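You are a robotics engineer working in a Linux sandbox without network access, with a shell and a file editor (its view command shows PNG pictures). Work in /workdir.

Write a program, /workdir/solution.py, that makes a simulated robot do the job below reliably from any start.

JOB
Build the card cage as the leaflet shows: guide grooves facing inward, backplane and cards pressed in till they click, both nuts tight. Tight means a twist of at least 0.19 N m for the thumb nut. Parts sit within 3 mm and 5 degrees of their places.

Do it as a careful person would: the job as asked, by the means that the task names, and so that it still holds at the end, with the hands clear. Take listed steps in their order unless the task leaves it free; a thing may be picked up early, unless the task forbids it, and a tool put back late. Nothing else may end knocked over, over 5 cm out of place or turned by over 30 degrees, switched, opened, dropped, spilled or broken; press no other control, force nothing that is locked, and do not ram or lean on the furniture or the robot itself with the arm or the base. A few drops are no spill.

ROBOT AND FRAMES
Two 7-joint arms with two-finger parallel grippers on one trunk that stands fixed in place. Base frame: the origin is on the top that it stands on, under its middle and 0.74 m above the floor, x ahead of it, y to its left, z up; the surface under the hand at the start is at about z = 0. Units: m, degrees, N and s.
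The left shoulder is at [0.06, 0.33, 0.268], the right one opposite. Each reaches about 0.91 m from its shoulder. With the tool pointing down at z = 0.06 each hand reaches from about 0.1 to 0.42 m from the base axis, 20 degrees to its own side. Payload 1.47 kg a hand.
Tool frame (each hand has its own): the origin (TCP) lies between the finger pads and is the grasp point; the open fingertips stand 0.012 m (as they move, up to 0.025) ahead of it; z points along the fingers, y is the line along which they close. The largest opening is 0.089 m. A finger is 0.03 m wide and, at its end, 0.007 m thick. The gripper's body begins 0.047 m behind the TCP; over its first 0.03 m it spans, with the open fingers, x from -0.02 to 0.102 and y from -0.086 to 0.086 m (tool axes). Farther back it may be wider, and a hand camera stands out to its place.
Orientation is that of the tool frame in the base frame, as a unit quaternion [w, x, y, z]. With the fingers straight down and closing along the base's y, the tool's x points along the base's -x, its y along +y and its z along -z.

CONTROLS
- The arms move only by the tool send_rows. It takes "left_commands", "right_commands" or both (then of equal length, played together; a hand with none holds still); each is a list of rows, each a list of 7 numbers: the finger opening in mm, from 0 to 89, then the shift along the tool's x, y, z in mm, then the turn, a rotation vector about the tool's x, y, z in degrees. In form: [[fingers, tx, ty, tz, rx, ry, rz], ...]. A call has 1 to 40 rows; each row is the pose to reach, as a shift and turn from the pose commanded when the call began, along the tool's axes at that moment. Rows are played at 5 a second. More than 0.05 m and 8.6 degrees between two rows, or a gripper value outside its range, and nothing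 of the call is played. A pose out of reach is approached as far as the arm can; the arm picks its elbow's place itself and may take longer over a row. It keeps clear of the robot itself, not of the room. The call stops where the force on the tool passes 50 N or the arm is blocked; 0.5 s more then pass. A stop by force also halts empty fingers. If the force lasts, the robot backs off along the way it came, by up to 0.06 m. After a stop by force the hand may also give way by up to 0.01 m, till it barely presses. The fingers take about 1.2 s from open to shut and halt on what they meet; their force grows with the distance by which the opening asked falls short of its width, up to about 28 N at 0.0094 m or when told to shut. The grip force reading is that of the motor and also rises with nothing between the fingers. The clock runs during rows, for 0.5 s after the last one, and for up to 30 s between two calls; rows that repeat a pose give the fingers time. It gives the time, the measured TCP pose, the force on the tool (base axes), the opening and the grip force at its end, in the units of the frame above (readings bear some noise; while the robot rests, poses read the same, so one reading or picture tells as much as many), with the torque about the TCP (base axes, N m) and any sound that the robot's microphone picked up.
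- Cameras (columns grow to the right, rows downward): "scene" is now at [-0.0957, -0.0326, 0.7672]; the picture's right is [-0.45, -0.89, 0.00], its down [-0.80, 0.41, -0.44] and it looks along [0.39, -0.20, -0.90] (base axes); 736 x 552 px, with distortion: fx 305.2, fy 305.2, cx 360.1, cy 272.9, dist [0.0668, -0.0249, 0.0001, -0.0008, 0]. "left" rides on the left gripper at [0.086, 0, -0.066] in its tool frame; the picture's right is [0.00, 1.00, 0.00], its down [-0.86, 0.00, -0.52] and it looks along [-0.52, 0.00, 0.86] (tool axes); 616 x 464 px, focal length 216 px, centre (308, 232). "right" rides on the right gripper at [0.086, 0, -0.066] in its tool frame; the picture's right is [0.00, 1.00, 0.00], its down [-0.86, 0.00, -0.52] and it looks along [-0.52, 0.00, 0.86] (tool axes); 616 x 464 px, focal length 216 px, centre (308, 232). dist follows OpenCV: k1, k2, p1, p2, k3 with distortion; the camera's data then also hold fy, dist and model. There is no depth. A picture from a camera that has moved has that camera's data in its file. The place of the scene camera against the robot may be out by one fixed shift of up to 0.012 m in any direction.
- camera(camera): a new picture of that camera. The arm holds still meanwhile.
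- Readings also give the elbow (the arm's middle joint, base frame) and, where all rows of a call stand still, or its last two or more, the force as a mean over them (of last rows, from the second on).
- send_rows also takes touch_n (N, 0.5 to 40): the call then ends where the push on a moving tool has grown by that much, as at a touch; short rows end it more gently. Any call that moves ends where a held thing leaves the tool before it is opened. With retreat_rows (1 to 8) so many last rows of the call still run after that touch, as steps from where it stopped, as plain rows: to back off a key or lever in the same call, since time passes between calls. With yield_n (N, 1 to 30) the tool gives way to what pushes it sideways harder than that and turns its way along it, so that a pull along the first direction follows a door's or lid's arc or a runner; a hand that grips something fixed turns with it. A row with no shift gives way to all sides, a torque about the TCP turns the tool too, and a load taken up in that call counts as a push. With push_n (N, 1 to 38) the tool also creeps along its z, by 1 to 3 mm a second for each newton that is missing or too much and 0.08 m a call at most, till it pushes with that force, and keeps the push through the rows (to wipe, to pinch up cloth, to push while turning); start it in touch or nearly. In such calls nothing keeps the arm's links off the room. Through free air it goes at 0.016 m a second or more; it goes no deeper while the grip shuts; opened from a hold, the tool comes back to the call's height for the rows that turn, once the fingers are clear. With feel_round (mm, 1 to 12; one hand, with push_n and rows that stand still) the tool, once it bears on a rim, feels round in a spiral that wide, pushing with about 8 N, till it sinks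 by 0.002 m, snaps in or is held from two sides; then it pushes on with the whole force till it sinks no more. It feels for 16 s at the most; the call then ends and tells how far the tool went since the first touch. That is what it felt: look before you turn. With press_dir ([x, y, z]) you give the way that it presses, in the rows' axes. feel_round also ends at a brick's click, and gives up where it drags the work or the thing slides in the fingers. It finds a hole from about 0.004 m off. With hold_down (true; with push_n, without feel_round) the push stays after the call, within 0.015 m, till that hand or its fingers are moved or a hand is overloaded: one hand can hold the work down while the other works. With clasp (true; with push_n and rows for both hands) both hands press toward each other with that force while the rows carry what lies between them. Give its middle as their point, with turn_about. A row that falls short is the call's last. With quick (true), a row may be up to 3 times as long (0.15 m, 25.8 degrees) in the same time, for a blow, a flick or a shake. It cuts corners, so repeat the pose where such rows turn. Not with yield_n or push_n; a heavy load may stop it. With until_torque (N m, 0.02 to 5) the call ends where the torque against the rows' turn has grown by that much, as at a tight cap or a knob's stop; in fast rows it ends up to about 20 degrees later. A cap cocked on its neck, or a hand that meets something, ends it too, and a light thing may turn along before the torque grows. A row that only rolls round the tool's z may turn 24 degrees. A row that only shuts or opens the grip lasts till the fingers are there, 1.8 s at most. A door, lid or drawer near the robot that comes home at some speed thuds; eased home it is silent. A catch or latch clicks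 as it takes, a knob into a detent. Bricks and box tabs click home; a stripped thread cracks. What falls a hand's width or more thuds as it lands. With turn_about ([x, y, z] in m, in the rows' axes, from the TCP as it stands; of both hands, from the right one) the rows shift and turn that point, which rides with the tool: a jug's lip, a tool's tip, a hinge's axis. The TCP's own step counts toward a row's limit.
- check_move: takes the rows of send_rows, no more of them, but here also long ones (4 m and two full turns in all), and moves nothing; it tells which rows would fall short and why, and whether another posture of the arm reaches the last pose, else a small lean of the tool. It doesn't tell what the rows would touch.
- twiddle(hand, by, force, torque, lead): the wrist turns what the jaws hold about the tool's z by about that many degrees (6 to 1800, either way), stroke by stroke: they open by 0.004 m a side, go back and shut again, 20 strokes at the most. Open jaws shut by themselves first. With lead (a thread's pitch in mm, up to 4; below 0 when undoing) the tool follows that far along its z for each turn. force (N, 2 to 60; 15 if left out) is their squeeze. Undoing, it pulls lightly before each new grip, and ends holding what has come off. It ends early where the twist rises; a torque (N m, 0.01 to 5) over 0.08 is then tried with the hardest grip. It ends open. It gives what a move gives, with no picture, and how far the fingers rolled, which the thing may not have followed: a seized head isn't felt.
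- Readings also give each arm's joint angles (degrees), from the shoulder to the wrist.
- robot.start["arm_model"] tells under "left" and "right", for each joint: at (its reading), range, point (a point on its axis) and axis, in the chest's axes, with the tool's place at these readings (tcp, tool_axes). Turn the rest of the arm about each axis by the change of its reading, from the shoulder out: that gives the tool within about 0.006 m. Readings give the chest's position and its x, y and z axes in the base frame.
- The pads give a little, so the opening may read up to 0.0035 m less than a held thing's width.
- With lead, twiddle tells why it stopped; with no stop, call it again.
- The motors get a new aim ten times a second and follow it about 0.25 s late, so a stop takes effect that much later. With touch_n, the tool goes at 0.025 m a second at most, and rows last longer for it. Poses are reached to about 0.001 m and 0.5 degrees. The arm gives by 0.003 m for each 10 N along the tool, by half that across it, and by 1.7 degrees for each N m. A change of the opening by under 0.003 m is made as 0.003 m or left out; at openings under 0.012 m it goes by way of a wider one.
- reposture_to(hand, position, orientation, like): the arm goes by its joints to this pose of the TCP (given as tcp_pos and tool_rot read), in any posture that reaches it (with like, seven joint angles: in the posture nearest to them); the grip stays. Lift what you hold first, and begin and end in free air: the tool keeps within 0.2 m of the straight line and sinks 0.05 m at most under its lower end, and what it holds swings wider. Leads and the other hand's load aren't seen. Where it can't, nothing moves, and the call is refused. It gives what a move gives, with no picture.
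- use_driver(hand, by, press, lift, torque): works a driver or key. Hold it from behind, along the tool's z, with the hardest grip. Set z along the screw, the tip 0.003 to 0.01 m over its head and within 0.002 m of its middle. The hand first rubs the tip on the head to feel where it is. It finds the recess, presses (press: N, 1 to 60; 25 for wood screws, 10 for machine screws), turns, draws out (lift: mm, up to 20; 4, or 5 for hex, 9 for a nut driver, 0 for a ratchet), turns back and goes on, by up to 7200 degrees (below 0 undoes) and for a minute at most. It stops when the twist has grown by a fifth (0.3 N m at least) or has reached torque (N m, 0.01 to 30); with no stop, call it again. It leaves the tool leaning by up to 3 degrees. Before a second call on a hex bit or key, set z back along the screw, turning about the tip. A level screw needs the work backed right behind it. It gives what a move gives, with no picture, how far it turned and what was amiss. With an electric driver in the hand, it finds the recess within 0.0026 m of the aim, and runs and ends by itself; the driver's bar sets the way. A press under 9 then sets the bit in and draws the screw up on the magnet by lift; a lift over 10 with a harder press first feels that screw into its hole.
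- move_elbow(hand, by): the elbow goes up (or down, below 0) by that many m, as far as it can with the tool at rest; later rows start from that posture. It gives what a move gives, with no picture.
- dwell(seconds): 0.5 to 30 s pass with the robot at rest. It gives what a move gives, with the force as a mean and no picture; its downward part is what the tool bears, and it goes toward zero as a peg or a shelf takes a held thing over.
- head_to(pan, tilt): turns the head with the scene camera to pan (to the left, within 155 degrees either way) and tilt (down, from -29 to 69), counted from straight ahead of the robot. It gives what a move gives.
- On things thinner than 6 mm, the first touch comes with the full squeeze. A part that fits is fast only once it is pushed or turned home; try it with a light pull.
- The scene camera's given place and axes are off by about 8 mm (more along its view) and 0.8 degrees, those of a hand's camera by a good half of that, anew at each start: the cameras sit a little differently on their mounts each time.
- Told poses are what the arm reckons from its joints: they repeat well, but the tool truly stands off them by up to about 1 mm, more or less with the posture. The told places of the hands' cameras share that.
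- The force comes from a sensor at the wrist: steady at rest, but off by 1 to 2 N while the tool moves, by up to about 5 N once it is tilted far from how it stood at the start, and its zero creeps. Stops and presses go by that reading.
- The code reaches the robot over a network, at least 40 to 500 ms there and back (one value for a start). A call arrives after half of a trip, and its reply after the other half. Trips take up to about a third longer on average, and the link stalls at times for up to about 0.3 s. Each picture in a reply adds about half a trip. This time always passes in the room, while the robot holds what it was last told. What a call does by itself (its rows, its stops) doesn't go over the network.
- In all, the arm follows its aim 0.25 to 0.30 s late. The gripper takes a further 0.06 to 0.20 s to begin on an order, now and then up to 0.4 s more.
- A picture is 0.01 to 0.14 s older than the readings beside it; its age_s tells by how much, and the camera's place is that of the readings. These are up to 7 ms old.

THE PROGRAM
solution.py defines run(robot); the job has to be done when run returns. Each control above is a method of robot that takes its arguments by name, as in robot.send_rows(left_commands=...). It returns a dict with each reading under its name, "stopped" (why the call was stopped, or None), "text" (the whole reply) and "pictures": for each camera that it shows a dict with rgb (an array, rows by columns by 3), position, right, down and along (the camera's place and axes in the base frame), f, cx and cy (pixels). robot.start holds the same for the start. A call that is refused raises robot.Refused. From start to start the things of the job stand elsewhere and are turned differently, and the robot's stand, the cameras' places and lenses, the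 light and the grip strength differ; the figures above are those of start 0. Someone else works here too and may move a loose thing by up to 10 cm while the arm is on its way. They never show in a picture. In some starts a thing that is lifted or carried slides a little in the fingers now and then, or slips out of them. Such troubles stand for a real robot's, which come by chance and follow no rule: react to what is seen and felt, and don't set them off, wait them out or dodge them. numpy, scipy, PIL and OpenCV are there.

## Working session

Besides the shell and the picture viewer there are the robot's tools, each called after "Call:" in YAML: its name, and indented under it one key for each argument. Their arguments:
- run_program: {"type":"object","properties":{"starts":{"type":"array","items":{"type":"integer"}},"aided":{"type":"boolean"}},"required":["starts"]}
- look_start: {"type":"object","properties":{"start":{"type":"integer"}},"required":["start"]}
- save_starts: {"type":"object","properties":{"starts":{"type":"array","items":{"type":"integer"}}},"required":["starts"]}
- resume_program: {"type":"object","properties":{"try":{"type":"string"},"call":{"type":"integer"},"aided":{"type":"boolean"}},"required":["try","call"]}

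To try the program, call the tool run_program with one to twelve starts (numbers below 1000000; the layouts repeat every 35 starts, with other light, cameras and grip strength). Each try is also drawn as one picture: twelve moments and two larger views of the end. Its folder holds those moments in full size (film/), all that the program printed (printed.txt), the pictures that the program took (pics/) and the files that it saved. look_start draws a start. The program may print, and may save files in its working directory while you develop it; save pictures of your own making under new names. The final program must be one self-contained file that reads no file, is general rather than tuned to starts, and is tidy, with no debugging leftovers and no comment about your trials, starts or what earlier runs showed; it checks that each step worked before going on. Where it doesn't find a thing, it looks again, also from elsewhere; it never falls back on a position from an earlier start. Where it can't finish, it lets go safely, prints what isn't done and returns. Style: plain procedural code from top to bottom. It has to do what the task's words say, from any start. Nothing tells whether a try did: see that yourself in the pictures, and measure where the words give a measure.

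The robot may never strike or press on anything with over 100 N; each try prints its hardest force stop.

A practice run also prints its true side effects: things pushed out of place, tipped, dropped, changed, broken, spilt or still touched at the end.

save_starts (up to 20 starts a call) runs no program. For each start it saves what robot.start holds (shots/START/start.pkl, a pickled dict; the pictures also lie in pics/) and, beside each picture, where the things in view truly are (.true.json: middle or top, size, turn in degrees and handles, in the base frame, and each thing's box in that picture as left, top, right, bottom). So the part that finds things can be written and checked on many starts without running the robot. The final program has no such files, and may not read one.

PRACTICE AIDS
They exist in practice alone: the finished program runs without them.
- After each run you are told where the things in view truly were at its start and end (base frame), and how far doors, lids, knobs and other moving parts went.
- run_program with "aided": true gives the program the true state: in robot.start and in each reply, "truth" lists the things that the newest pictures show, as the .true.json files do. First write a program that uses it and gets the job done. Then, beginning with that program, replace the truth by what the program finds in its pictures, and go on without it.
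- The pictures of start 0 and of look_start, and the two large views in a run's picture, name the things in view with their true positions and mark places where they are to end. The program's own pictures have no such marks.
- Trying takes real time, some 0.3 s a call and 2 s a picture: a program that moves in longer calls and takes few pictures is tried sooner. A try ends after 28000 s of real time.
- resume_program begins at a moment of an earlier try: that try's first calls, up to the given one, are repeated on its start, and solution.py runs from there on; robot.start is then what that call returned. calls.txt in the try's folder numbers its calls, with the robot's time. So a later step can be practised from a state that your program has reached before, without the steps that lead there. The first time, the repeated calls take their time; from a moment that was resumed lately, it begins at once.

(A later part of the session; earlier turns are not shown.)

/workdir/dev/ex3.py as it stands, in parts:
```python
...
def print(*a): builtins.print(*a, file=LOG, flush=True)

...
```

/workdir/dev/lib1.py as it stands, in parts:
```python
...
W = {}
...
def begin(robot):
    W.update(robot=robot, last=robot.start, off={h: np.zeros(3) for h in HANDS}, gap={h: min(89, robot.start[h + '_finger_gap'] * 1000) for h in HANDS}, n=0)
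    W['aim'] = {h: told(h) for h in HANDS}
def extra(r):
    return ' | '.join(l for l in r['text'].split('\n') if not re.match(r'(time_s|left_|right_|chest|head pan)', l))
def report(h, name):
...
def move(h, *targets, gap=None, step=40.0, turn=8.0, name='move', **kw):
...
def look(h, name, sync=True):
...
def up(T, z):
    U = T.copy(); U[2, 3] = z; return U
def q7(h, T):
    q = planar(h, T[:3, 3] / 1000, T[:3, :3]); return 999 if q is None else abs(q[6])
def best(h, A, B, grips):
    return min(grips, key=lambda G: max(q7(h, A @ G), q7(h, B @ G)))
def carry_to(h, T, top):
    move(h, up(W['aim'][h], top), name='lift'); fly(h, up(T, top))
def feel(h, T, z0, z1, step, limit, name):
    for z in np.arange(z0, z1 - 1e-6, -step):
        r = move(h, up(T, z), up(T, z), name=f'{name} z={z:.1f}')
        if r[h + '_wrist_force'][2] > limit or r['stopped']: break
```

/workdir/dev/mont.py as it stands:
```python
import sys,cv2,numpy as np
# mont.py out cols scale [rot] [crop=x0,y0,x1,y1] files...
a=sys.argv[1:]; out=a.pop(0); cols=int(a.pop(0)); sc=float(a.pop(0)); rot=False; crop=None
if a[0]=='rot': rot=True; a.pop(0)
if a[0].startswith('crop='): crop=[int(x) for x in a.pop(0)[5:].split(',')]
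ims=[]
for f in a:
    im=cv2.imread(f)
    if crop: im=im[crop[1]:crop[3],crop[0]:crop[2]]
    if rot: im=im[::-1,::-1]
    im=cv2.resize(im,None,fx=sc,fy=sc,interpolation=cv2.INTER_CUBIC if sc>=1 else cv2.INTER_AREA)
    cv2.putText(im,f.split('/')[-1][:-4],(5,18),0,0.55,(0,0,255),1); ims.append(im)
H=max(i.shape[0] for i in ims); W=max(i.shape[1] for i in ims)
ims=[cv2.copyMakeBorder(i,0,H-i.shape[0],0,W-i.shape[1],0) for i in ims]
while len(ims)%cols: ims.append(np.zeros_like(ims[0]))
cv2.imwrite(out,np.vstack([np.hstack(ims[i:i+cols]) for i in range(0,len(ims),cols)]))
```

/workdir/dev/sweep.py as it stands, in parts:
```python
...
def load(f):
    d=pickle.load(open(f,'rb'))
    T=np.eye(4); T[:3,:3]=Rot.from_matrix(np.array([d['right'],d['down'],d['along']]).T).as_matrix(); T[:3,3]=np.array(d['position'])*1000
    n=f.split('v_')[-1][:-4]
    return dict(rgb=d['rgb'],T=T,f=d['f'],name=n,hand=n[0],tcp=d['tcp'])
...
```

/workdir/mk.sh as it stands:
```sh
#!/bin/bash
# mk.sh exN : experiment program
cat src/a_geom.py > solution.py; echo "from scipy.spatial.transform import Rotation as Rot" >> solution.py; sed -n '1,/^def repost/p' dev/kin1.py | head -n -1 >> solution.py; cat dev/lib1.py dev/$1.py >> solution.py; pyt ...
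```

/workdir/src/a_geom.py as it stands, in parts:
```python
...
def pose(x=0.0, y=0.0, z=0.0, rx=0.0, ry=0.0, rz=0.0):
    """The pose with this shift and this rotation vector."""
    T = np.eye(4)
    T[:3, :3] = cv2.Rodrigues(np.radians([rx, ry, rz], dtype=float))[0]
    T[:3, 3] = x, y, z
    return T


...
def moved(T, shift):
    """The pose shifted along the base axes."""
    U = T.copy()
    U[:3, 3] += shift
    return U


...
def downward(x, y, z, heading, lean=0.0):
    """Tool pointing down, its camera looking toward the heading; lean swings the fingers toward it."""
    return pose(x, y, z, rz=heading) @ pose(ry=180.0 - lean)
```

View /workdir/pics/a.png

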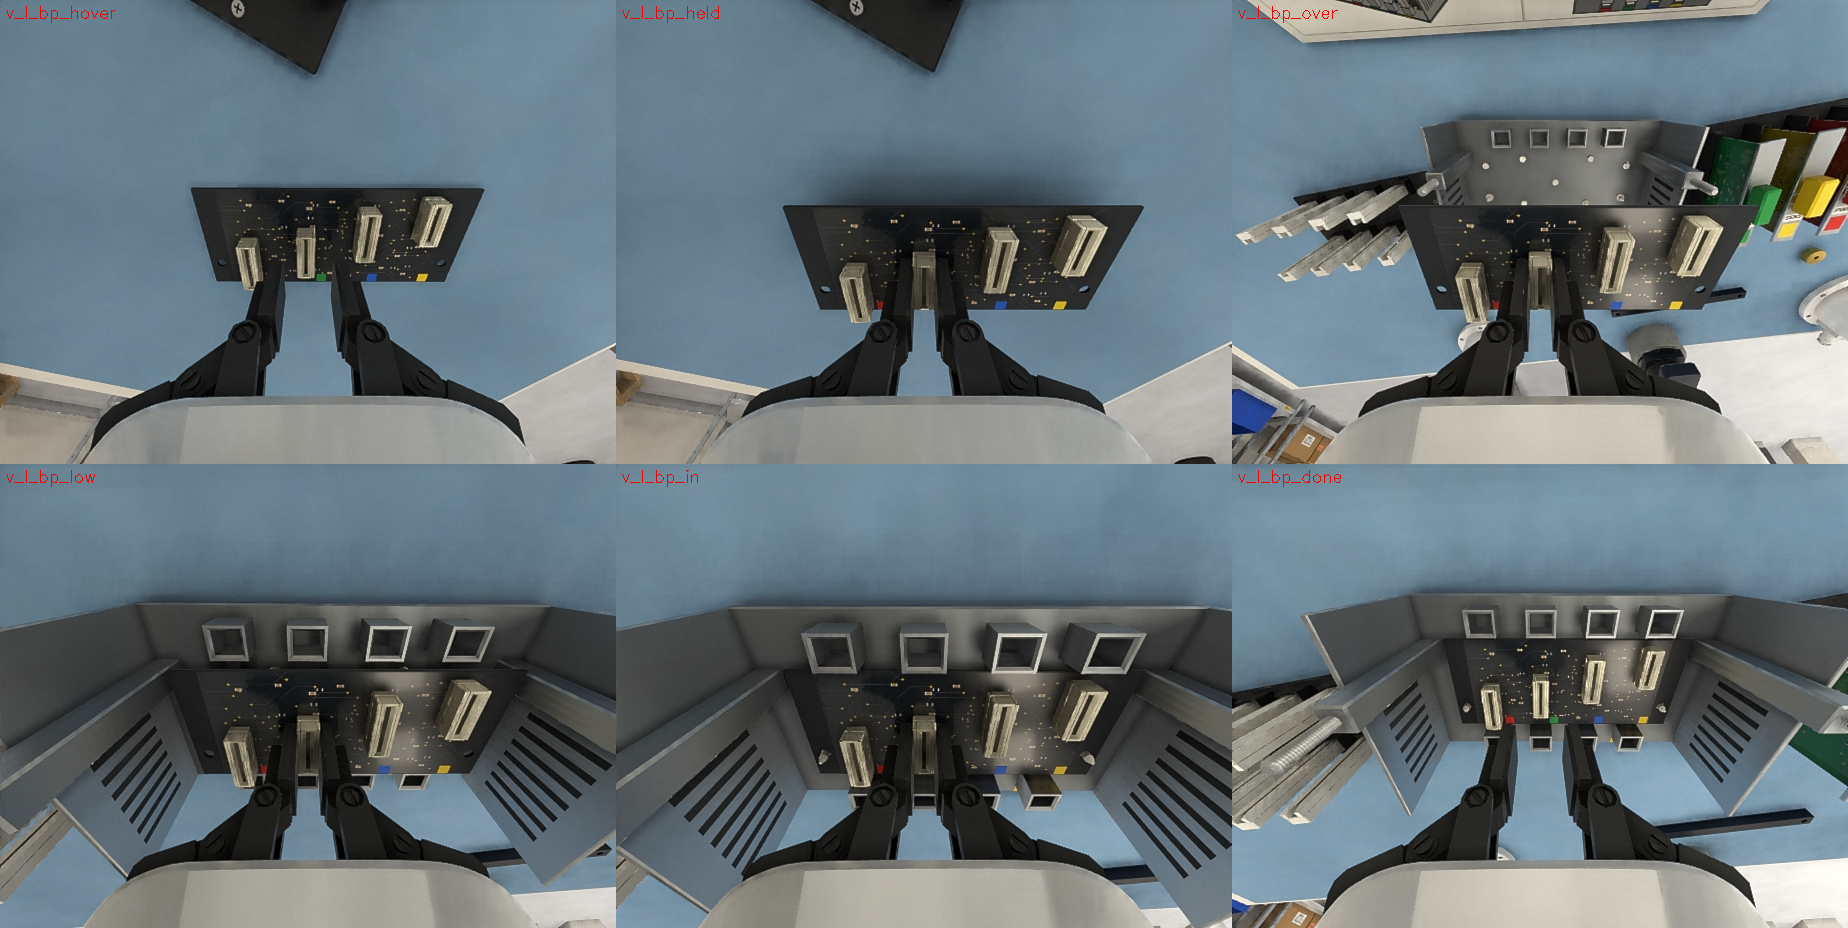

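View /workdir/pics/b.png

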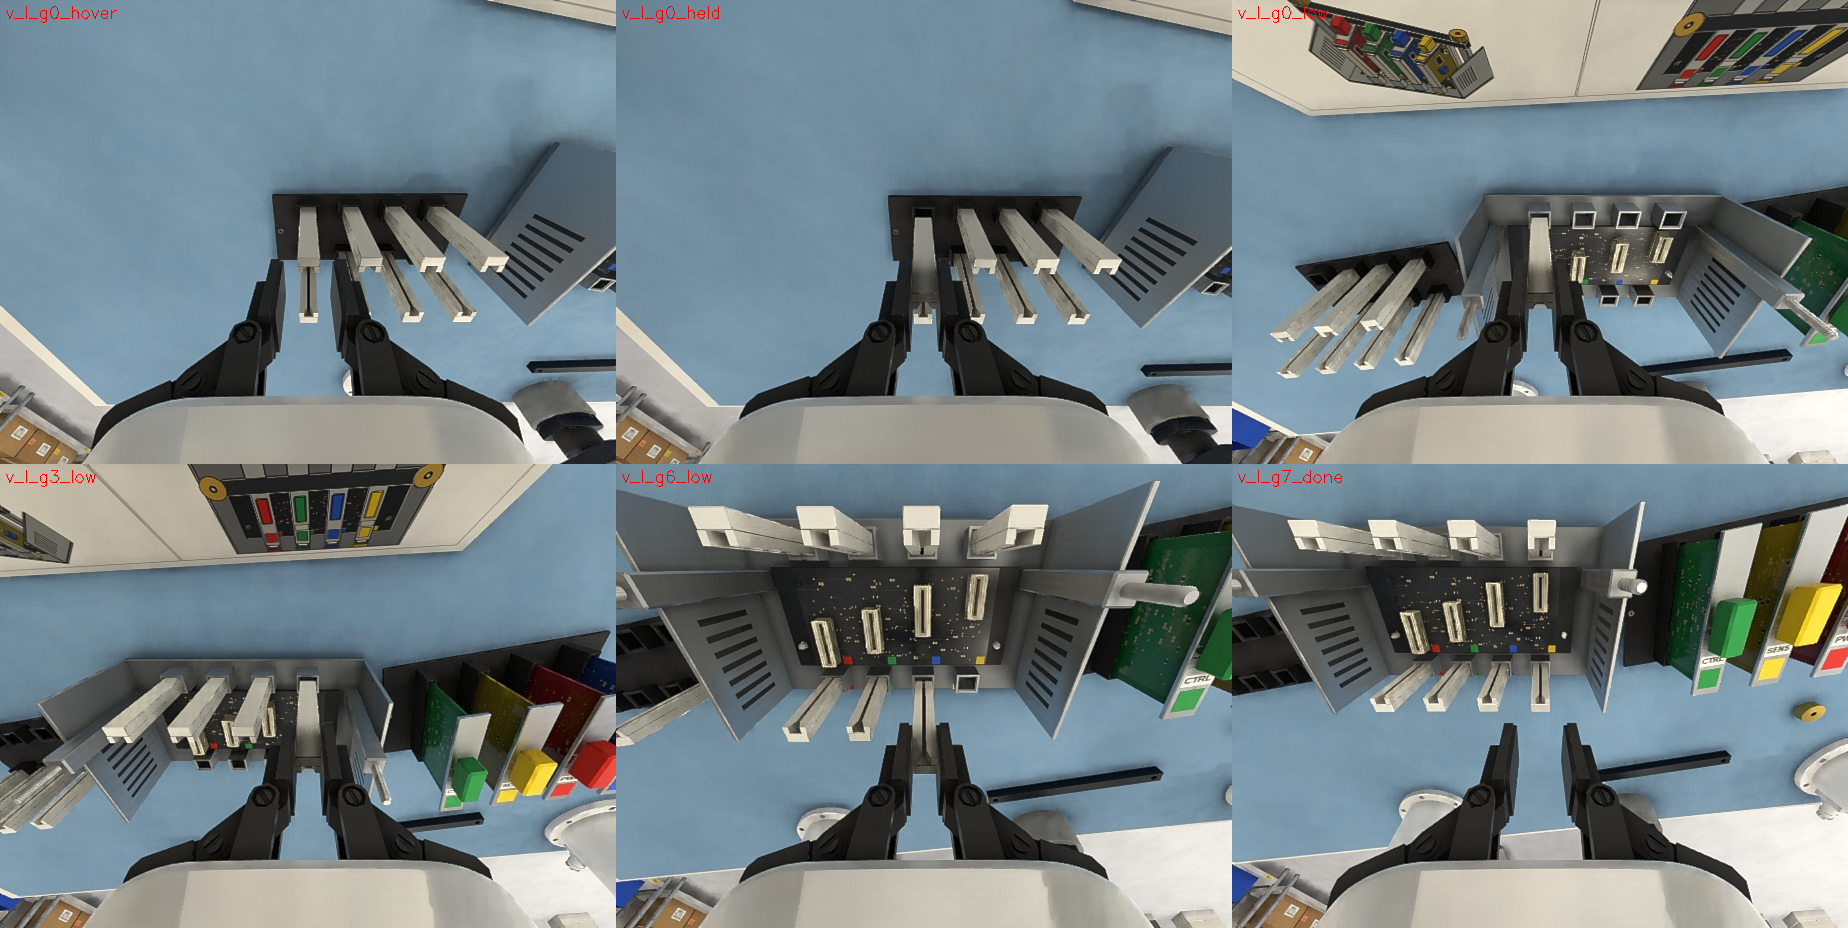

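```bash
cd /workdir; tail -3 runs/007_start9/calls.txt; (cd dev; python3 - <<'E'
from pfit import *
D=pickle.load(open('/workdir/dev/D9.pkl','rb'))
v=load('/workdir/runs/006_start9/v_r_nut1.pkl'); T=v['T']@D['r']
for uv in [(1140-616,775-464),(933-616,614-464)]:
    d=T[:3,:3]@np.r_[(np.array(uv)-CENTRE)/F,1]; print(T[:3,3]+d*(13-T[2,3])/d[2])
E
)
sed -i "s/if not re.match(r'(time_s|left_|right_|chest|head pan)', l))/if not re.match(r'(time_s|left_|right_|chest|head pan|left joints|right joints)', l))/" dev/lib1.py
cat > dev/ex5.py <<'E'
def run(robot):
    begin(robot)
    h = 'right'
    C = pose(374.09, 144.45, 0, rz=-100.19)
    K = pose(344.49, -100.2, -1.0, rz=-89.65)
    for k, (xr, x) in enumerate([(22, -60), (-66, -20), (66, 20), (-22, 60)]):
        A = K @ pose(xr, 0, 0); P = C @ pose(x, 0, 15)
        G = best(h, A, P, [downward(0, 0, 85.4 + 26.5, a) for a in (90, -90)])
        carry_to(h, A @ G, 270)
        move(h, moved(A @ G, (0, 0, 30)), gap=26); look(h, f'c{k}_hover')
        move(h, moved(A @ G, (0, 0, 30)))
        move(h, A @ G, step=10, touch_n=6, name='down')
        move(h, gap=0, name='shut')
        move(h, moved(A @ G, (0, 0, 6)), step=3, name='pull')
        move(h, moved(A @ G, (0, 0, 40)), step=10, name='pull'); look(h, f'c{k}_held')
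        T = P @ G
        carry_to(h, T, 270)
        move(h, moved(T, (0, 0, 88))); look(h, f'c{k}_low')
        move(h, moved(T, (0, 0, 88)))
        if k == 0:
            feel(h, T, T[2, 3] + 84, T[2, 3] + 66, 3, 10, 'card')
            move(h, moved(T, (0, 0, 14)), step=5, touch_n=8, name='slide'); look(h, f'c{k}_mid', False)
            feel(h, T, T[2, 3] + 12, T[2, 3] - 16, 1.5, 36, 'card')
        else:
            move(h, moved(T, (0, 0, 10)), step=5, touch_n=12, name='slide')
            if k == 1: move(h, moved(T, (0, 0, -16)), step=2, touch_n=38, name='press')
            else:
                move(h, moved(T, (0, 0, -6)), step=3, touch_n=4, name='touch')
                move(h, *[W['aim'][h]] * 10, push_n=36, name='push')
        move(h, gap=26, name='open'); move(h, up(T, 180)); look(h, f'c{k}_done')
    A = pose(111.22, -34.58, 0, rz=-87.18); P = C @ pose(0, 30, 100.5)
    G = downward(0, 0, 25 + 2, -90) if q7(h, A @ downward(0, 0, 27, 0)) > 999 else None
    A, G = min([(A @ pose(rz=a), downward(0, 0, 25 + 3, b)) for a in (0, 180) for b in (0, 180)], key=lambda c: max(q7(h, c[0] @ c[1]), q7(h, P @ c[1])))
    carry_to(h, A @ G, 250)
    move(h, moved(A @ G, (0, 0, 30)), gap=32); look(h, 'bar_hover')
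    move(h, moved(A @ G, (0, 0, 30)))
    move(h, A @ G, step=10, touch_n=6, name='down')
    move(h, gap=0, name='shut')
    move(h, moved(A @ G, (0, 0, 30)), step=10, name='pull'); look(h, 'bar_held')
    T = P @ G
    move(h, up(W['aim'][h], 200)); move(h, moved(W['aim'][h], (100, 0, 0)))
    carry_to(h, T, 220)
    move(h, moved(T, (0, 0, 36))); look(h, 'bar_low')
    move(h, moved(T, (0, 0, 36)))
    feel(h, T, T[2, 3] + 30, T[2, 3] - 4, 2, 8, 'bar'); look(h, 'bar_in', False)
    move(h, gap=22, name='open'); move(h, up(T, 180)); look(h, 'bar_done')
E
./mk.sh ex5
```

```text
207 281.1 s send_rows
208 284.1 s reposture_to
209 284.4 s camera
[ 183.14 -228.71   13.  ]
[ 306.54 -319.11   13.  ]
```

Call:
resume_program:
  try: "007_start9"
  call: 209
  aided: true

```text
start 9: the program ran to its end; ended at 477 s after 131 calls; force stops 0; side effects: none; picture: runs/008_start9/film.png
truly, at the start (base frame, m): cage chassis middle [0.374, 0.145, 0.064], turned -101.0 degrees; card guide middle [0.349, 0.455, 0.048], turned 90.0 degrees; card guide middle [0.349, 0.415, 0.048], turned 90.0 degrees; card guide middle [0.349, 0.375, 0.048], turned 90.0 degrees; card guide middle [0.349, 0.335, 0.048], turned 90.0 degrees; card guide middle [0.401, 0.455, 0.048], turned -90.0 degrees; card guide middle [0.401, 0.415, 0.048], turned -90.0 degrees; card guide middle [0.401, 0.375, 0.048], turned -90.0 degrees; card guide middle [0.401, 0.335, 0.048], turned -90.0 degrees; hold-down bar middle [0.111, -0.035, 0.006], turned -88.0 degrees; backplane middle [0.279, 0.57, 0.008], turned -154.0 degrees; red card middle [0.345, -0.122, 0.053], turned -90.0 degrees; green card middle [0.345, -0.034, 0.053], turned -90.0 degrees; blue card middle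 [0.345, -0.166, 0.053], turned -90.0 degrees; yellow card middle [0.345, -0.078, 0.053], turned -90.0 degrees; thumb nut middle [0.307, -0.319, 0.007], turned 68.0 degrees
truly, at the end (base frame, m): cage chassis middle [0.374, 0.145, 0.064], turned -101.0 degrees; card guide middle [0.334, 0.213, 0.053], turned 79.0 degrees; card guide middle [0.326, 0.174, 0.053], turned 78.0 degrees; card guide middle [0.317, 0.135, 0.053], turned 80.0 degrees; card guide middle [0.312, 0.095, 0.053], turned 79.0 degrees; card guide middle [0.436, 0.194, 0.053], turned -101.0 degrees; card guide middle [0.431, 0.154, 0.053], turned -101.0 degrees; card guide middle [0.42, 0.115, 0.053], turned -100.0 degrees; card guide middle [0.414, 0.076, 0.053], turned -101.0 degrees; hold-down bar middle [0.404, 0.14, 0.109], turned -101.0 degrees; backplane middle [0.374, 0.145, 0.022], turned -101.0 degrees; red card middle [0.47, 0.105, 0.026], turned -164.0 degrees; green card middle [0.373, 0.154, 0.064], turned -65.0 degrees; blue card middle [0.328, 0.109, 0.065], turned -107.0 degrees; yellow card middle [0.363, 0.086, 0.07], turned -101.0 degrees; thumb nut middle [0.307, -0.319, 0.007], turned 68.0 degrees
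```

```bash
cd /workdir; cut -c1-230 runs/008_start9/log.txt | grep -v sync | sed 's/p=\[[^]]* \([-0-9.]*\) *\] d=/z=\1 d=/' | head -64; R=runs/008_start9; python3 dev/mont.py pics/a.png 3 1 $R/v_r_c0_hover.png $R/v_r_c0_held.png $R/v_r_c0_low.png $R/v_r_c0_mid.png $R/v_r_c0_done.png $R/v_r_c3_done.png
```

```text
lift: t=285.6 z=269.7 d=[0.17 0.1  0.3  0.   0.   0.  ] F=[0.3, 0.0, -0.1] M=[0.01, 0.04, 0.0] gap=88.8 gf=0.0 stop=None :: 
fly q7=36: t=288.7 z=269.9 d=[-0.12 -0.4   0.1  -0.11 -0.    0.24] F=[0.1, -0.2, -0.1] M=[0.03, 0.01, -0.01] gap=88.8 gf=0.0 stop=None :: 
move: t=290.3 z=140.6 d=[-0.43  0.5   0.3  -0.23 -0.34 -0.11] F=[0.0, -0.2, -0.3] M=[0.02, 0.01, -0.01] gap=25.6 gf=0.1 stop=None :: 
move: t=291.9 z=141.26 d=[ 0.19 -0.31 -0.36 -0.    0.34  0.35] F=[0.2, -0.2, -0.1] M=[0.03, 0.04, -0.01] gap=25.6 gf=0.0 stop=None :: 
down: t=293.9 z=111.06 d=[ 0.19 -0.11 -0.16 -0.    0.23  0.35] F=[0.3, 0.0, 0.1] M=[-0.01, 0.05, 0.0] gap=25.6 gf=0.1 stop=None :: 
shut: t=295.3 z=112.16 d=[ 0.49 -0.61 -1.26 -0.    0.34  0.35] F=[0.1, 0.1, 1.5] M=[0.02, -0.04, 0.0] gap=12.7 gf=28.6 stop=None :: 
pull: t=296.6 z=116.86 d=[ 0.99 -0.21  0.04 -0.    0.23  0.35] F=[0.5, -0.1, -0.8] M=[0.02, 0.06, -0.01] gap=12.7 gf=27.9 stop=None :: 
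pull: t=298.2 z=151.06 d=[ 0.49 -0.41 -0.16 -0.    0.34  0.35] F=[0.4, -0.1, -0.7] M=[0.02, 0.06, -0.01] gap=12.7 gf=27.4 stop=None :: 
lift: t=300.1 z=270.51 d=[-1.    0.3  -0.51 -0.01  0.15  0.07] F=[0.3, 0.1, -0.9] M=[-0.01, 0.05, -0.01] gap=12.7 gf=27.3 stop=None :: 
fly q7=69: t=302.5 z=269.41 d=[-0.24 -0.06  0.59  0.    0.    0.02] F=[0.3, 0.0, -1.1] M=[0.0, 0.05, -0.01] gap=12.7 gf=27.6 stop=None :: 
move: t=303.8 z=215.51 d=[-0.18 -0.27 -0.61  0.12  0.1   0.02] F=[0.4, -0.1, -0.6] M=[0.02, 0.05, -0.01] gap=12.7 gf=27.3 stop=None :: 
move: t=305.3 z=214.77 d=[-0.34  0.    0.13 -0.    0.    0.02] F=[0.4, 0.0, -0.7] M=[0.0, 0.06, -0.01] gap=12.7 gf=27.9 stop=None :: 
card z=210.9: t=306.6 z=209.97 d=[-0.01  0.14  0.93 -0.    0.    0.02] F=[0.4, -0.1, -0.8] M=[0.01, 0.05, -0.01] gap=12.7 gf=28.0 stop=None :: 
card z=207.9: t=307.8 z=207.37 d=[-0.26 -0.12  0.53 -0.    0.    0.02] F=[0.4, 0.1, -1.0] M=[-0.02, 0.06, 0.0] gap=12.7 gf=28.1 stop=None :: 
card z=204.9: t=309.1 z=204.17 d=[ 0.45  0.98  0.73 -0.    0.    0.02] F=[0.6, 0.1, -0.8] M=[-0.02, 0.1, -0.01] gap=12.7 gf=28.5 stop=None :: 
card z=201.9: t=310.3 z=201.27 d=[ 0.36  0.48  0.63 -0.    0.    0.02] F=[0.4, 0.2, -0.7] M=[-0.03, 0.06, -0.01] gap=12.7 gf=27.8 stop=None :: 
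card z=198.9: t=311.6 z=198.27 d=[ 0.48  0.57  0.63 -0.    0.    0.02] F=[0.2, -0.1, -1.0] M=[0.02, 0.03, 0.0] gap=12.7 gf=27.9 stop=None :: 
card z=195.9: t=312.8 z=195.77 d=[ 0.31  0.19  0.13  0.1  -0.12  0.02] F=[0.4, -0.2, 1.5] M=[0.02, 0.14, 0.0] gap=12.7 gf=28.4 stop=None :: 
card z=192.9: t=314.1 z=195.57 d=[ 0.43 -0.24 -2.67  0.2  -0.36  0.02] F=[0.4, -0.2, 4.4] M=[0.03, 0.29, 0.0] gap=12.7 gf=28.3 stop=None :: 
slide: t=315.6 z=194.97 d=[  0.98  -0.03 -54.07   0.32  -0.26   0.02] F=[0.5, 0.1, 0.1] M=[-0.02, 0.11, 0.0] gap=12.7 gf=27.3 stop=stopped in row 3 (right hand): the force on the tool changed by as much as was aske
card z=138.9: t=317.5 z=164.27 d=[ 21.2   -1.13 -25.37   1.28   1.5    1.06] F=[20.0, -5.0, 27.0] M=[-0.03, 0.21, 0.01] gap=12.7 gf=28.2 stop=None :: 
card z=137.4: t=318.8 z=164.27 d=[ 21.22  -1.03 -26.87   1.4    1.49   1.17] F=[19.7, -5.0, 28.2] M=[-0.06, 0.23, -0.02] gap=12.7 gf=27.3 stop=None :: 
card z=135.9: t=320.0 z=164.27 d=[ 21.2   -1.13 -28.37   1.28   1.5    1.17] F=[19.3, -5.7, 30.9] M=[-0.13, 0.27, -0.02] gap=12.7 gf=28.0 stop=None :: 
card z=134.4: t=321.2 z=164.27 d=[ 21.15  -1.42 -29.87   1.28   1.5    1.17] F=[19.0, -6.0, 32.2] M=[-0.18, 0.27, -0.01] gap=12.7 gf=28.1 stop=None :: 
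card z=132.9: t=323.0 z=165.77 d=[ 23.13  -1.17 -32.87   1.2    1.85   1.17] F=[1.8, -1.1, 2.1] M=[-0.09, 0.02, 0.02] gap=12.7 gf=28.6 stop=stopped in row 2 (right hand): the arm was blocked; the commanded pose is 
open: t=325.5 z=166.87 d=[ 0.58  0.17 -1.09 -0.11  0.01 -0.12] F=[1.0, -0.3, 1.9] M=[-0.05, 0.03, 0.01] gap=26.5 gf=0.1 stop=None :: stops so far: 1
move: t=326.7 z=178.77 d=[-2.17 -0.58  1.23  0.1  -0.12 -0.09] F=[0.1, 0.2, -0.2] M=[-0.03, 0.02, 0.0] gap=26.5 gf=0.1 stop=None :: stops so far: 1
lift: t=328.6 z=269.25 d=[ 0.47  0.32  0.75 -0.04  0.05  0.1 ] F=[0.3, 0.1, -0.6] M=[-0.02, 0.06, 0.0] gap=26.5 gf=0.1 stop=None :: stops so far: 1
fly q7=46: t=330.9 z=270.05 d=[-0.27  0.25 -0.05  0.23 -0.11  0.24] F=[0.3, 0.4, 0.0] M=[-0.06, 0.05, 0.0] gap=26.5 gf=0.0 stop=None :: stops so far: 1
move: t=332.6 z=141.05 d=[-0.07 -0.05 -0.15  0.12 -0.23  0.24] F=[0.2, 0.4, -0.2] M=[-0.05, 0.03, -0.01] gap=26.5 gf=0.1 stop=None :: stops so far: 1
move: t=334.1 z=141.08 d=[-0.25  0.21 -0.18 -0.34 -0.   -0.34] F=[0.1, 0.1, -0.1] M=[-0.02, 0.02, 0.0] gap=26.5 gf=0.0 stop=None :: stops so far: 1
down: t=336.1 z=110.88 d=[ 0.45  0.32  0.02 -0.34 -0.   -0.22] F=[0.3, -0.1, 0.1] M=[0.02, 0.03, 0.0] gap=26.5 gf=0.0 stop=None :: stops so far: 1
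shut: t=337.8 z=112.28 d=[ 0.55  0.12 -1.38 -0.23  0.11 -0.34] F=[1.0, 0.2, 2.2] M=[-0.01, 0.07, 0.0] gap=13.2 gf=28.1 stop=None :: stops so far: 1
pull: t=339.0 z=115.98 d=[-0.05  0.52  0.92 -0.23  0.23 -0.22] F=[0.6, 0.4, -1.1] M=[0.02, 0.08, -0.02] gap=13.2 gf=27.8 stop=None :: stops so far: 1
pull: t=340.7 z=150.38 d=[-0.15  0.51  0.52 -0.23  0.11 -0.22] F=[0.2, 0.2, -1.1] M=[-0.03, 0.04, 0.0] gap=12.7 gf=27.8 stop=None :: stops so far: 1
lift: t=342.8 z=269.87 d=[-0.5  -0.41  0.13 -0.03  0.09  0.1 ] F=[0.4, -0.1, -0.9] M=[0.02, 0.06, 0.0] gap=12.7 gf=28.2 stop=None :: stops so far: 1
fly q7=67: t=344.8 z=269.77 d=[-0.47 -0.65  0.23 -0.    0.   -0.21] F=[0.1, 0.1, -0.9] M=[-0.01, 0.02, 0.0] gap=12.7 gf=28.1 stop=None :: stops so far: 1
move: t=346.1 z=214.47 d=[-0.04 -0.52  0.43 -0.    0.   -0.21] F=[0.4, 0.1, -0.6] M=[-0.01, 0.07, 0.0] gap=12.7 gf=27.4 stop=None :: stops so far: 1
move: t=347.6 z=215.37 d=[ 0.16  0.94 -0.47  0.    0.    0.25] F=[0.3, 0.3, -1.0] M=[-0.05, 0.04, 0.0] gap=12.7 gf=27.2 stop=None :: stops so far: 1
slide: t=349.9 z=195.37 d=[  0.05  -0.26 -58.47   0.05   0.57   0.72] F=[0.2, 0.1, -0.3] M=[-0.05, 0.01, 0.0] gap=13.2 gf=27.6 stop=stopped in row 8 (right hand): the force on the tool changed by as much as was ask
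press: t=355.9 z=176.17 d=[-11.42  -7.11 -59.39   0.35   1.31   0.55] F=[-4.8, -1.5, 6.7] M=[-0.26, -0.06, -0.18] gap=13.2 gf=27.6 stop=stopped in row 26 (right hand): the force on the tool changed by as much as wa
open: t=358.2 z=176.27 d=[-1.47  0.28 -0.14 -0.46  0.04  0.11] F=[-1.0, 0.3, 0.6] M=[-0.04, 0.08, -0.01] gap=26.5 gf=0.1 stop=None :: stops so far: 1
move: t=359.3 z=180.47 d=[-1.19 -0.95 -0.47  0.32 -0.26 -0.21] F=[-6.1, -0.3, 6.7] M=[-0.12, 0.14, -0.07] gap=26.7 gf=1.1 stop=None :: stops so far: 1
lift: t=361.2 z=264.46 d=[ 3.76  1.61  5.52 -0.13  0.17  0.26] F=[0.3, 0.2, -0.4] M=[-0.05, 0.05, 0.0] gap=26.5 gf=0.1 stop=None :: stops so far: 1
fly q7=30: t=363.5 z=269.66 d=[-0.22  0.31  0.34 -0.11 -0.    0.01] F=[0.4, 0.1, -0.3] M=[-0.02, 0.06, 0.0] gap=26.5 gf=0.1 stop=None :: stops so far: 1
move: t=365.1 z=140.96 d=[-0.61  0.01 -0.06 -0.23 -0.23  0.01] F=[0.1, 0.2, 0.0] M=[-0.03, 0.02, 0.0] gap=26.5 gf=0.1 stop=None :: stops so far: 1
move: t=366.7 z= d=[ 0.93 -0.13  0.7  -0.11 -0.11  0.01] F=[0.2, 0.4, -0.2] M=[-0.06, 0.04, 0.0] gap=26.5 gf=0.1 stop=None :: stops so far: 1
down: t=368.7 z= d=[ 0.13  0.27  0.1  -0.    0.34  0.01] F=[0.3, 0.2, 0.1] M=[-0.03, 0.05, 0.0] gap=26.5 gf=0.0 stop=None :: stops so far: 1
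shut: t=370.4 z= d=[ 0.33 -0.23 -1.2   0.11  0.34 -0.11] F=[0.7, 0.8, 1.8] M=[-0.02, -0.09, 0.02] gap=12.7 gf=27.8 stop=None :: stops so far: 1
pull: t=371.8 z= d=[ 0.73  0.17  0.5  -0.    0.34  0.01] F=[0.2, 0.1, -0.7] M=[-0.02, 0.04, 0.0] gap=12.7 gf=27.8 stop=None :: stops so far: 1
pull: t=373.5 z= d=[ 0.43  0.37 -0.7  -0.    0.46 -0.11] F=[0.1, 0.0, -0.8] M=[0.0, 0.02, 0.0] gap=12.7 gf=27.8 stop=None :: stops so far: 1
lift: t=375.4 z=269.49 d=[ 0.1  -0.4   0.51  0.09 -0.04  0.08] F=[0.1, 0.3, -0.8] M=[-0.05, 0.02, 0.0] gap=12.7 gf=28.5 stop=None :: stops so far: 1
fly q7=66: t=378.2 z=269.49 d=[ 0.38  0.92  0.51  0.01  0.11 -0.21] F=[0.5, 0.2, -0.9] M=[-0.03, 0.07, 0.0] gap=12.7 gf=27.5 stop=None :: stops so far: 1
move: t=380.2 z=215.09 d=[-0.9   0.03 -0.19  0.01  0.11 -0.21] F=[0.3, 0.2, -0.7] M=[-0.03, 0.05, 0.0] gap=12.7 gf=28.1 stop=None :: stops so far: 1
move: t=381.8 z=215.16 d=[ 0.93 -0.73 -0.26  0.01  0.11  0.36] F=[0.3, 0.1, -0.8] M=[-0.02, 0.05, 0.0] gap=12.7 gf=27.6 stop=None :: stops so far: 1
slide: t=384.2 z=196.06 d=[  1.2   -1.49 -59.16   0.15   0.45   0.25] F=[0.4, 0.4, 0.1] M=[-0.06, 0.03, 0.01] gap=12.7 gf=27.9 stop=stopped in row 8 (right hand): the force on the tool changed by as much as was ask
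touch: t=385.6 z=196.36 d=[  0.83  -0.71 -75.46   0.12   0.1    0.25] F=[0.5, 0.3, 1.1] M=[-0.01, -0.04, 0.02] gap=12.7 gf=27.9 stop=stopped in row 3 (right hand): the force on the tool changed by as much as was as
push: t=388.4 z=187.86 d=[-2.21 -6.39  8.51  1.03  2.44 -0.  ] F=[-9.7, -2.2, 32.6] M=[-0.63, -0.95, -0.21] gap=13.2 gf=28.4 stop=None :: stops so far: 1
open: t=389.9 z=175.76 d=[-4.44  3.3  11.85 -0.82 -2.69 -0.22] F=[-12.3, -2.4, 20.4] M=[-0.28, 0.16, -0.24] gap=28.4 gf=2.7 stop=None :: stops so far: 1
move: t=391.5 z=174.66 d=[-5.38 -0.21  5.34  0.05 -2.08 -0.66] F=[-13.4, -2.0, 29.1] M=[-0.04, -0.09, -0.02] gap=25.6 gf=8.1 stop=None :: stops so far: 1
lift: t=393.5 z=232.96 d=[ 8.96  6.42 36.79 -0.03 -0.21  0.26] F=[0.3, 0.3, 0.1] M=[-0.04, 0.05, 0.01] gap=26.0 gf=0.1 stop=stopped in row 3 (right hand): the held thing left the tool; the commanded pose is now the
fly q7=41: t=395.4 z=269.96 d=[-0.2  -0.08  0.04 -0.    0.   -0.11] F=[0.5, 0.3, -0.1] M=[-0.04, 0.08, 0.01] gap=26.0 gf=0.1 stop=None :: stops so far: 1
move: t=397.0 z=141.26 d=[-0.3   0.52 -0.36  0.   -0.11 -0.11] F=[0.3, 0.2, 0.0] M=[-0.04, 0.05, 0.01] gap=26.0 gf=0.0 stop=None :: stops so far: 1
move: t=398.5 z=140.72 d=[ 0.81 -0.91  0.18  0.    0.   -0.11] F=[0.4, 0.5, 0.1] M=[-0.08, 0.08, 0.01] gap=26.0 gf=0.0 stop=None :: stops so far: 1
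```

View /workdir/pics/a.png

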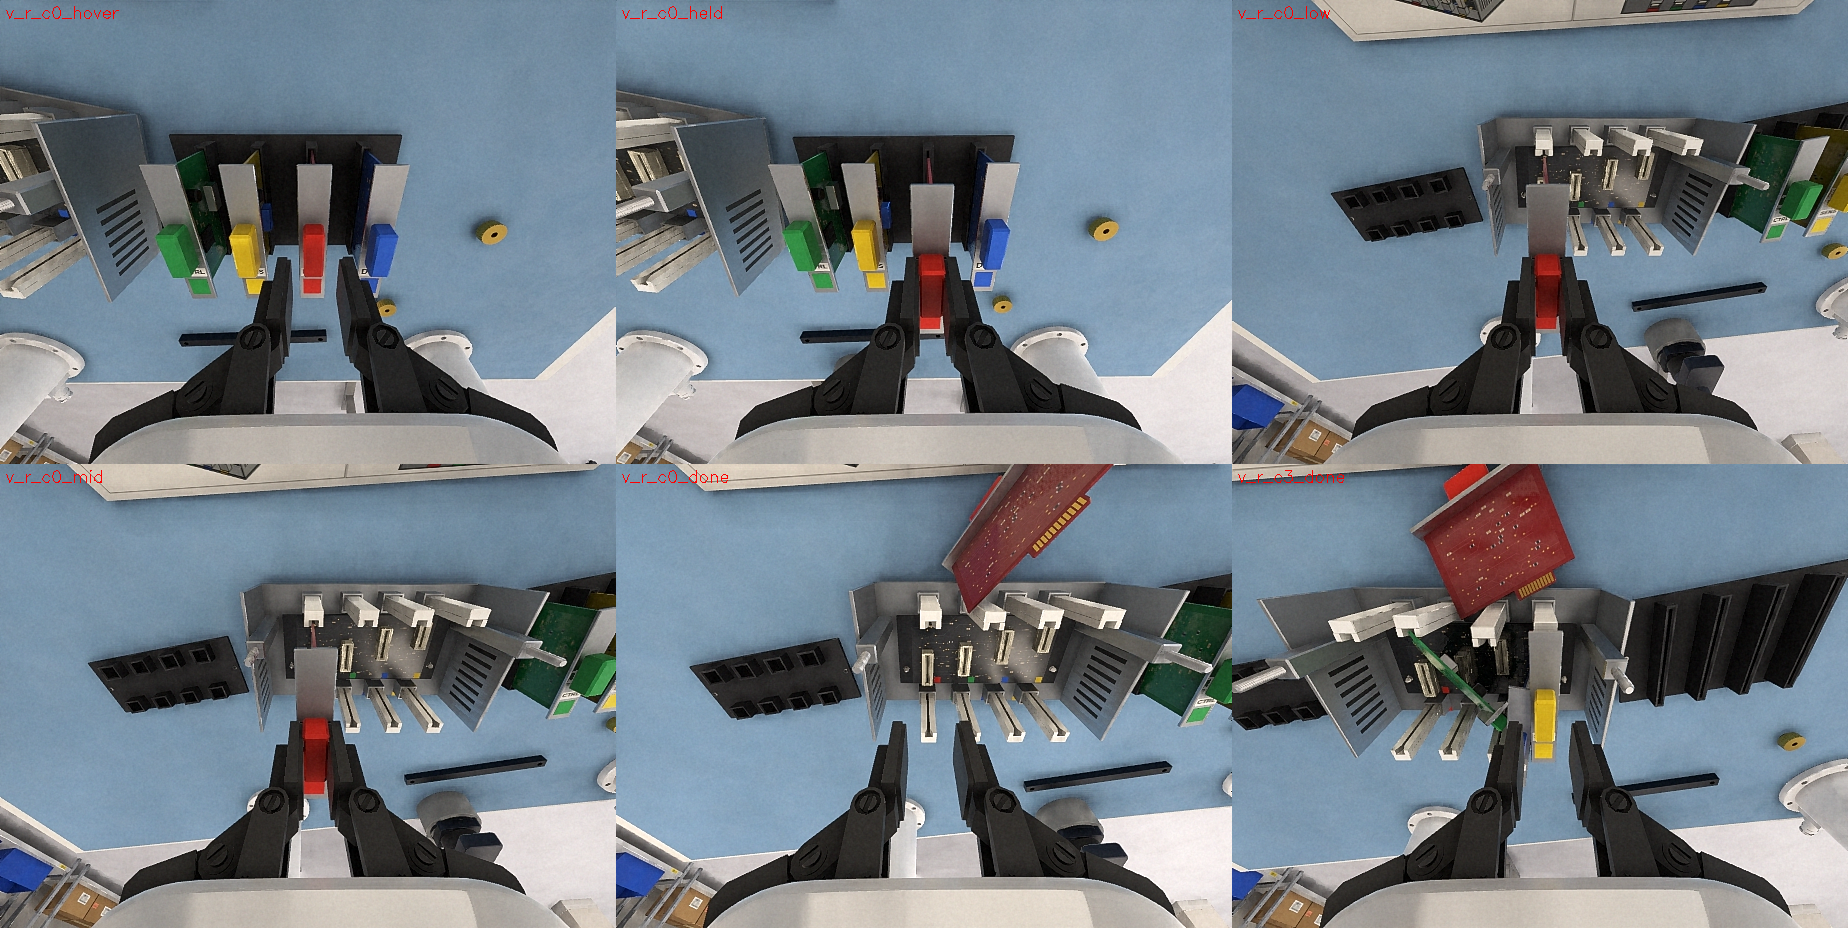

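```bash
cd /workdir; cut -c1-200 runs/008_start9/log.txt | grep -v sync | sed 's/p=\[[^]]* \([-0-9.]\+\) *\] d=/z=\1 d=/; s/stops so far.*//' | tail -42; R=runs/008_start9; python3 dev/mont.py pics/a.png 3 1 $R/v_r_bar_hover.png $R/v_r_bar_held.png $R/v_r_bar_low.png $R/v_r_bar_in.png $R/v_r_bar_done.png $R/v_r_c3_low.png; grep -n "" $R/calls.txt | sed -n '208,214p;338,342p'
```

```text
pull: t=405.1 z=151.02 d=[ 0.31 -0.11 -0.12  0.    0.   -0.11] F=[0.5, 0.2, -0.9] M=[-0.03, 0.09, 0.01] gap=12.7 gf=27.4 stop=None :: 
lift: t=407.1 z=269.23 d=[-1.09 -0.71  0.78 -0.17 -0.03  0.02] F=[0.2, -0.1, -1.1] M=[0.02, 0.06, 0.01] gap=12.7 gf=27.6 stop=None :: 
fly q7=64: t=409.4 z=270.13 d=[ 0.33  0.82 -0.13 -0.11  0.01  0.14] F=[0.6, 0.3, -0.5] M=[-0.04, 0.09, 0.01] gap=12.7 gf=27.8 stop=None :: 
move: t=410.7 z=215.43 d=[-0.05  0.38 -0.53  0.01  0.11  0.14] F=[0.2, 0.3, -0.6] M=[-0.04, 0.05, 0.0] gap=12.7 gf=28.6 stop=None :: 
move: t=413.0 z=214.36 d=[ 0.72  0.08  0.54 -0.11  0.01  0.14] F=[0.4, 0.4, -0.6] M=[-0.07, 0.06, 0.0] gap=12.7 gf=27.5 stop=None :: 
slide: t=417.0 z=135.86 d=[ 0.26  0.36  1.04 -0.23  0.02  0.14] F=[0.3, 0.2, -0.8] M=[-0.03, 0.05, 0.01] gap=12.7 gf=27.4 stop=None :: 
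touch: t=418.7 z=130.06 d=[-0.36 -0.24 -9.16 -0.12 -0.1   0.14] F=[-0.2, 0.0, 0.7] M=[-0.06, 0.16, 0.01] gap=12.7 gf=27.6 stop=stopped in row 4 (right hand): the force on the tool chan
push: t=421.6 z=128.76 d=[ 0.09 -0.63  1.3  -0.1   0.12  0.11] F=[-12.1, -15.2, 36.5] M=[-0.49, 0.52, -0.07] gap=13.2 gf=27.4 stop=None :: heard: snap | 
open: t=423.8 z=128.96 d=[-0.26  1.37 -0.19  0.35  0.08  0.  ] F=[0.4, -0.6, 0.7] M=[-0.03, 0.08, 0.0] gap=26.0 gf=0.0 stop=None :: 
move: t=425.1 z=159.76 d=[ 0.26  1.48 20.24  0.12  0.1  -0.32] F=[0.6, 0.2, 0.0] M=[-0.04, 0.11, 0.01] gap=26.0 gf=0.0 stop=None :: 
lift: t=427.0 z=249.74 d=[ 0.13 -0.43  0.26  0.    0.07  0.01] F=[0.5, 0.4, -0.4] M=[-0.08, 0.1, 0.0] gap=26.0 gf=0.2 stop=None :: 
fly q7=-13: t=429.6 z=249.74 d=[-0.88 -0.07  0.26 -0.09  0.24  0.07] F=[0.3, 0.2, 0.1] M=[-0.04, 0.06, 0.0] gap=26.0 gf=0.1 stop=None :: 
move: t=431.4 z=58.04 d=[-0.58 -0.06 -0.04  0.16  0.    0.07] F=[0.3, 0.3, 0.0] M=[-0.04, 0.05, 0.0] gap=32.1 gf=0.0 stop=None :: 
move: t=432.9 z=57.53 d=[-0.01  0.29  0.47 -0.15 -0.33  0.14] F=[0.4, 0.2, -0.1] M=[-0.03, 0.08, 0.01] gap=32.1 gf=0.0 stop=None :: 
down: t=435.0 z=28.23 d=[ 0.29  0.21 -0.23 -0.15 -0.33  0.14] F=[0.2, 0.1, -0.3] M=[-0.01, 0.05, 0.0] gap=32.1 gf=0.1 stop=None :: 
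shut: t=436.4 z=28.33 d=[ 0.2   0.1  -0.33 -0.15 -0.33  0.14] F=[-0.1, 0.0, 0.0] M=[0.12, 0.07, 0.04] gap=16.0 gf=28.3 stop=None :: 
pull: t=437.9 z=58.53 d=[ 0.29  0.21 -0.53 -0.15 -0.33  0.14] F=[0.4, 0.2, -1.1] M=[-0.02, 0.08, 0.0] gap=16.0 gf=27.6 stop=None :: 
move: t=440.1 z=199.14 d=[-0.45 -1.02  0.87 -0.18 -0.11  0.13] F=[0.3, 0.3, -1.3] M=[-0.05, 0.06, 0.01] gap=16.0 gf=27.6 stop=None :: 
move: t=442.3 z=199.74 d=[ 1.06 -1.15  0.26 -0.18 -0.11  0.13] F=[0.2, 0.3, -1.2] M=[-0.04, 0.05, 0.01] gap=16.0 gf=28.1 stop=None :: 
lift: t=444.2 z=219.54 d=[ 0.82 -0.26  0.46 -0.18 -0.11  0.13] F=[0.3, 0.5, -1.1] M=[-0.08, 0.06, 0.0] gap=16.0 gf=27.9 stop=None :: 
fly q7=-26: t=447.1 z=220.24 d=[-0.24 -0.49 -0.24  0.01  0.16 -0.05] F=[0.3, 0.5, -1.0] M=[-0.07, 0.07, 0.01] gap=16.0 gf=27.2 stop=None :: 
move: t=448.4 z=165.34 d=[-0.37 -0.07 -0.84  0.01  0.16 -0.05] F=[0.3, 0.2, -1.1] M=[-0.04, 0.06, 0.01] gap=16.0 gf=28.0 stop=None :: 
move: t=450.1 z=164.41 d=[-0.05 -0.4   0.09  0.01  0.16 -0.05] F=[0.3, 0.2, -1.1] M=[-0.03, 0.05, 0.01] gap=16.0 gf=27.9 stop=None :: 
bar z=158.5: t=451.4 z=158.41 d=[ 0.04 -0.42  0.09  0.01  0.16 -0.05] F=[0.3, 0.4, -1.2] M=[-0.07, 0.05, 0.01] gap=16.0 gf=27.9 stop=None :: 
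bar z=156.5: t=452.6 z=156.21 d=[-0.23 -0.27  0.29 -0.19 -0.31 -0.05] F=[0.5, 0.3, -1.1] M=[-0.05, 0.09, 0.0] gap=16.0 gf=28.2 stop=None :: 
bar z=154.5: t=453.8 z=153.81 d=[-0.27 -0.46  0.69 -0.19 -0.31 -0.05] F=[0.5, 0.5, -1.1] M=[-0.08, 0.1, 0.0] gap=16.0 gf=28.4 stop=None :: 
bar z=152.5: t=455.1 z=151.71 d=[ 0.04 -0.42  0.79 -0.19 -0.31 -0.05] F=[0.3, 0.3, -0.9] M=[-0.05, 0.06, 0.01] gap=16.0 gf=27.5 stop=None :: 
bar z=150.5: t=456.3 z=150.41 d=[ 0.16 -0.34  0.09 -0.19 -0.31 -0.05] F=[0.3, 0.6, -0.8] M=[-0.08, 0.06, 0.01] gap=16.0 gf=27.9 stop=None :: 
bar z=148.5: t=457.6 z=147.81 d=[ 0.36 -0.37  0.69 -0.19 -0.31 -0.05] F=[0.3, 0.5, -1.1] M=[-0.07, 0.07, 0.01] gap=16.0 gf=27.6 stop=None :: 
bar z=146.5: t=458.8 z=146.31 d=[ 0.16 -0.34  0.19 -0.19 -0.31 -0.05] F=[0.5, 0.3, -0.8] M=[-0.05, 0.09, 0.01] gap=16.0 gf=28.2 stop=None :: 
bar z=144.5: t=460.1 z=144.01 d=[ 0.24 -0.45  0.49 -0.19 -0.31 -0.05] F=[0.5, 0.4, -0.9] M=[-0.07, 0.1, 0.0] gap=16.0 gf=28.1 stop=None :: 
bar z=142.5: t=461.3 z=142.31 d=[ 0.01 -0.61  0.19 -0.19 -0.31 -0.05] F=[0.3, 0.2, -1.1] M=[-0.03, 0.07, 0.01] gap=16.0 gf=28.0 stop=None :: 
bar z=140.5: t=462.6 z=139.81 d=[ 0.42 -0.59  0.69 -0.19 -0.31 -0.05] F=[0.5, 0.3, -1.1] M=[-0.05, 0.08, 0.0] gap=16.0 gf=28.4 stop=None :: 
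bar z=138.5: t=463.9 z=138.11 d=[ 0.36 -0.37  0.39 -0.19 -0.31 -0.05] F=[0.6, 0.3, -1.0] M=[-0.05, 0.11, 0.0] gap=16.0 gf=28.0 stop=None :: 
bar z=136.5: t=465.2 z=135.81 d=[-0.22 -0.17  0.69 -0.19 -0.31 -0.05] F=[0.4, 0.2, -1.0] M=[-0.04, 0.08, 0.01] gap=16.0 gf=27.7 stop=None :: 
bar z=134.5: t=467.2 z=134.21 d=[-0.   -0.1   0.29 -0.19 -0.31 -0.05] F=[0.4, -0.6, 1.9] M=[-0.06, 0.08, 0.01] gap=16.0 gf=27.7 stop=None :: 
bar z=132.5: t=468.5 z=133.51 d=[ 0.38  0.33 -1.01 -0.12 -0.4   0.04] F=[-0.1, -1.4, 4.1] M=[-0.13, 0.1, -0.04] gap=16.0 gf=27.8 stop=None :: 
bar z=130.5: t=469.7 z=133.01 d=[ 0.34  0.65 -2.51 -0.2  -0.47  0.2 ] F=[-0.8, -2.3, 6.9] M=[-0.2, 0.15, -0.11] gap=16.0 gf=27.9 stop=None :: 
bar z=128.5: t=470.9 z=131.61 d=[ 0.43  0.63 -3.11 -0.2  -0.47  0.2 ] F=[-1.4, -2.8, 7.8] M=[-0.17, 0.14, -0.11] gap=16.0 gf=28.7 stop=None :: 
bar z=126.5: t=472.2 z=131.41 d=[ 0.52  0.51 -4.91 -0.35 -0.29  0.11] F=[-1.3, -3.4, 10.1] M=[-0.23, 0.13, -0.11] gap=16.0 gf=27.7 stop=None :: 
open: t=474.8 z=131.21 d=[ 0.6   0.4  -4.71 -0.35 -0.29  0.11] F=[0.2, 0.2, 0.2] M=[-0.02, 0.03, 0.0] gap=22.4 gf=0.0 stop=None :: 
move: t=476.0 z=178.31 d=[ 0.07 -0.83  1.69 -0.26 -0.22  0.2 ] F=[0.0, 0.4, -0.3] M=[-0.06, 0.03, 0.01] gap=22.4 gf=0.0 stop=None :: 
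208:208 284.1 s reposture_to
209:209 284.4 s camera
210:210 285.6 s send_rows
211:211 288.7 s reposture_to
212:212 290.3 s send_rows
213:213 290.6 s camera
214:214 291.9 s send_rows
338:338 474.8 s send_rows
339:339 476.0 s send_rows
340:340 476.3 s camera
```

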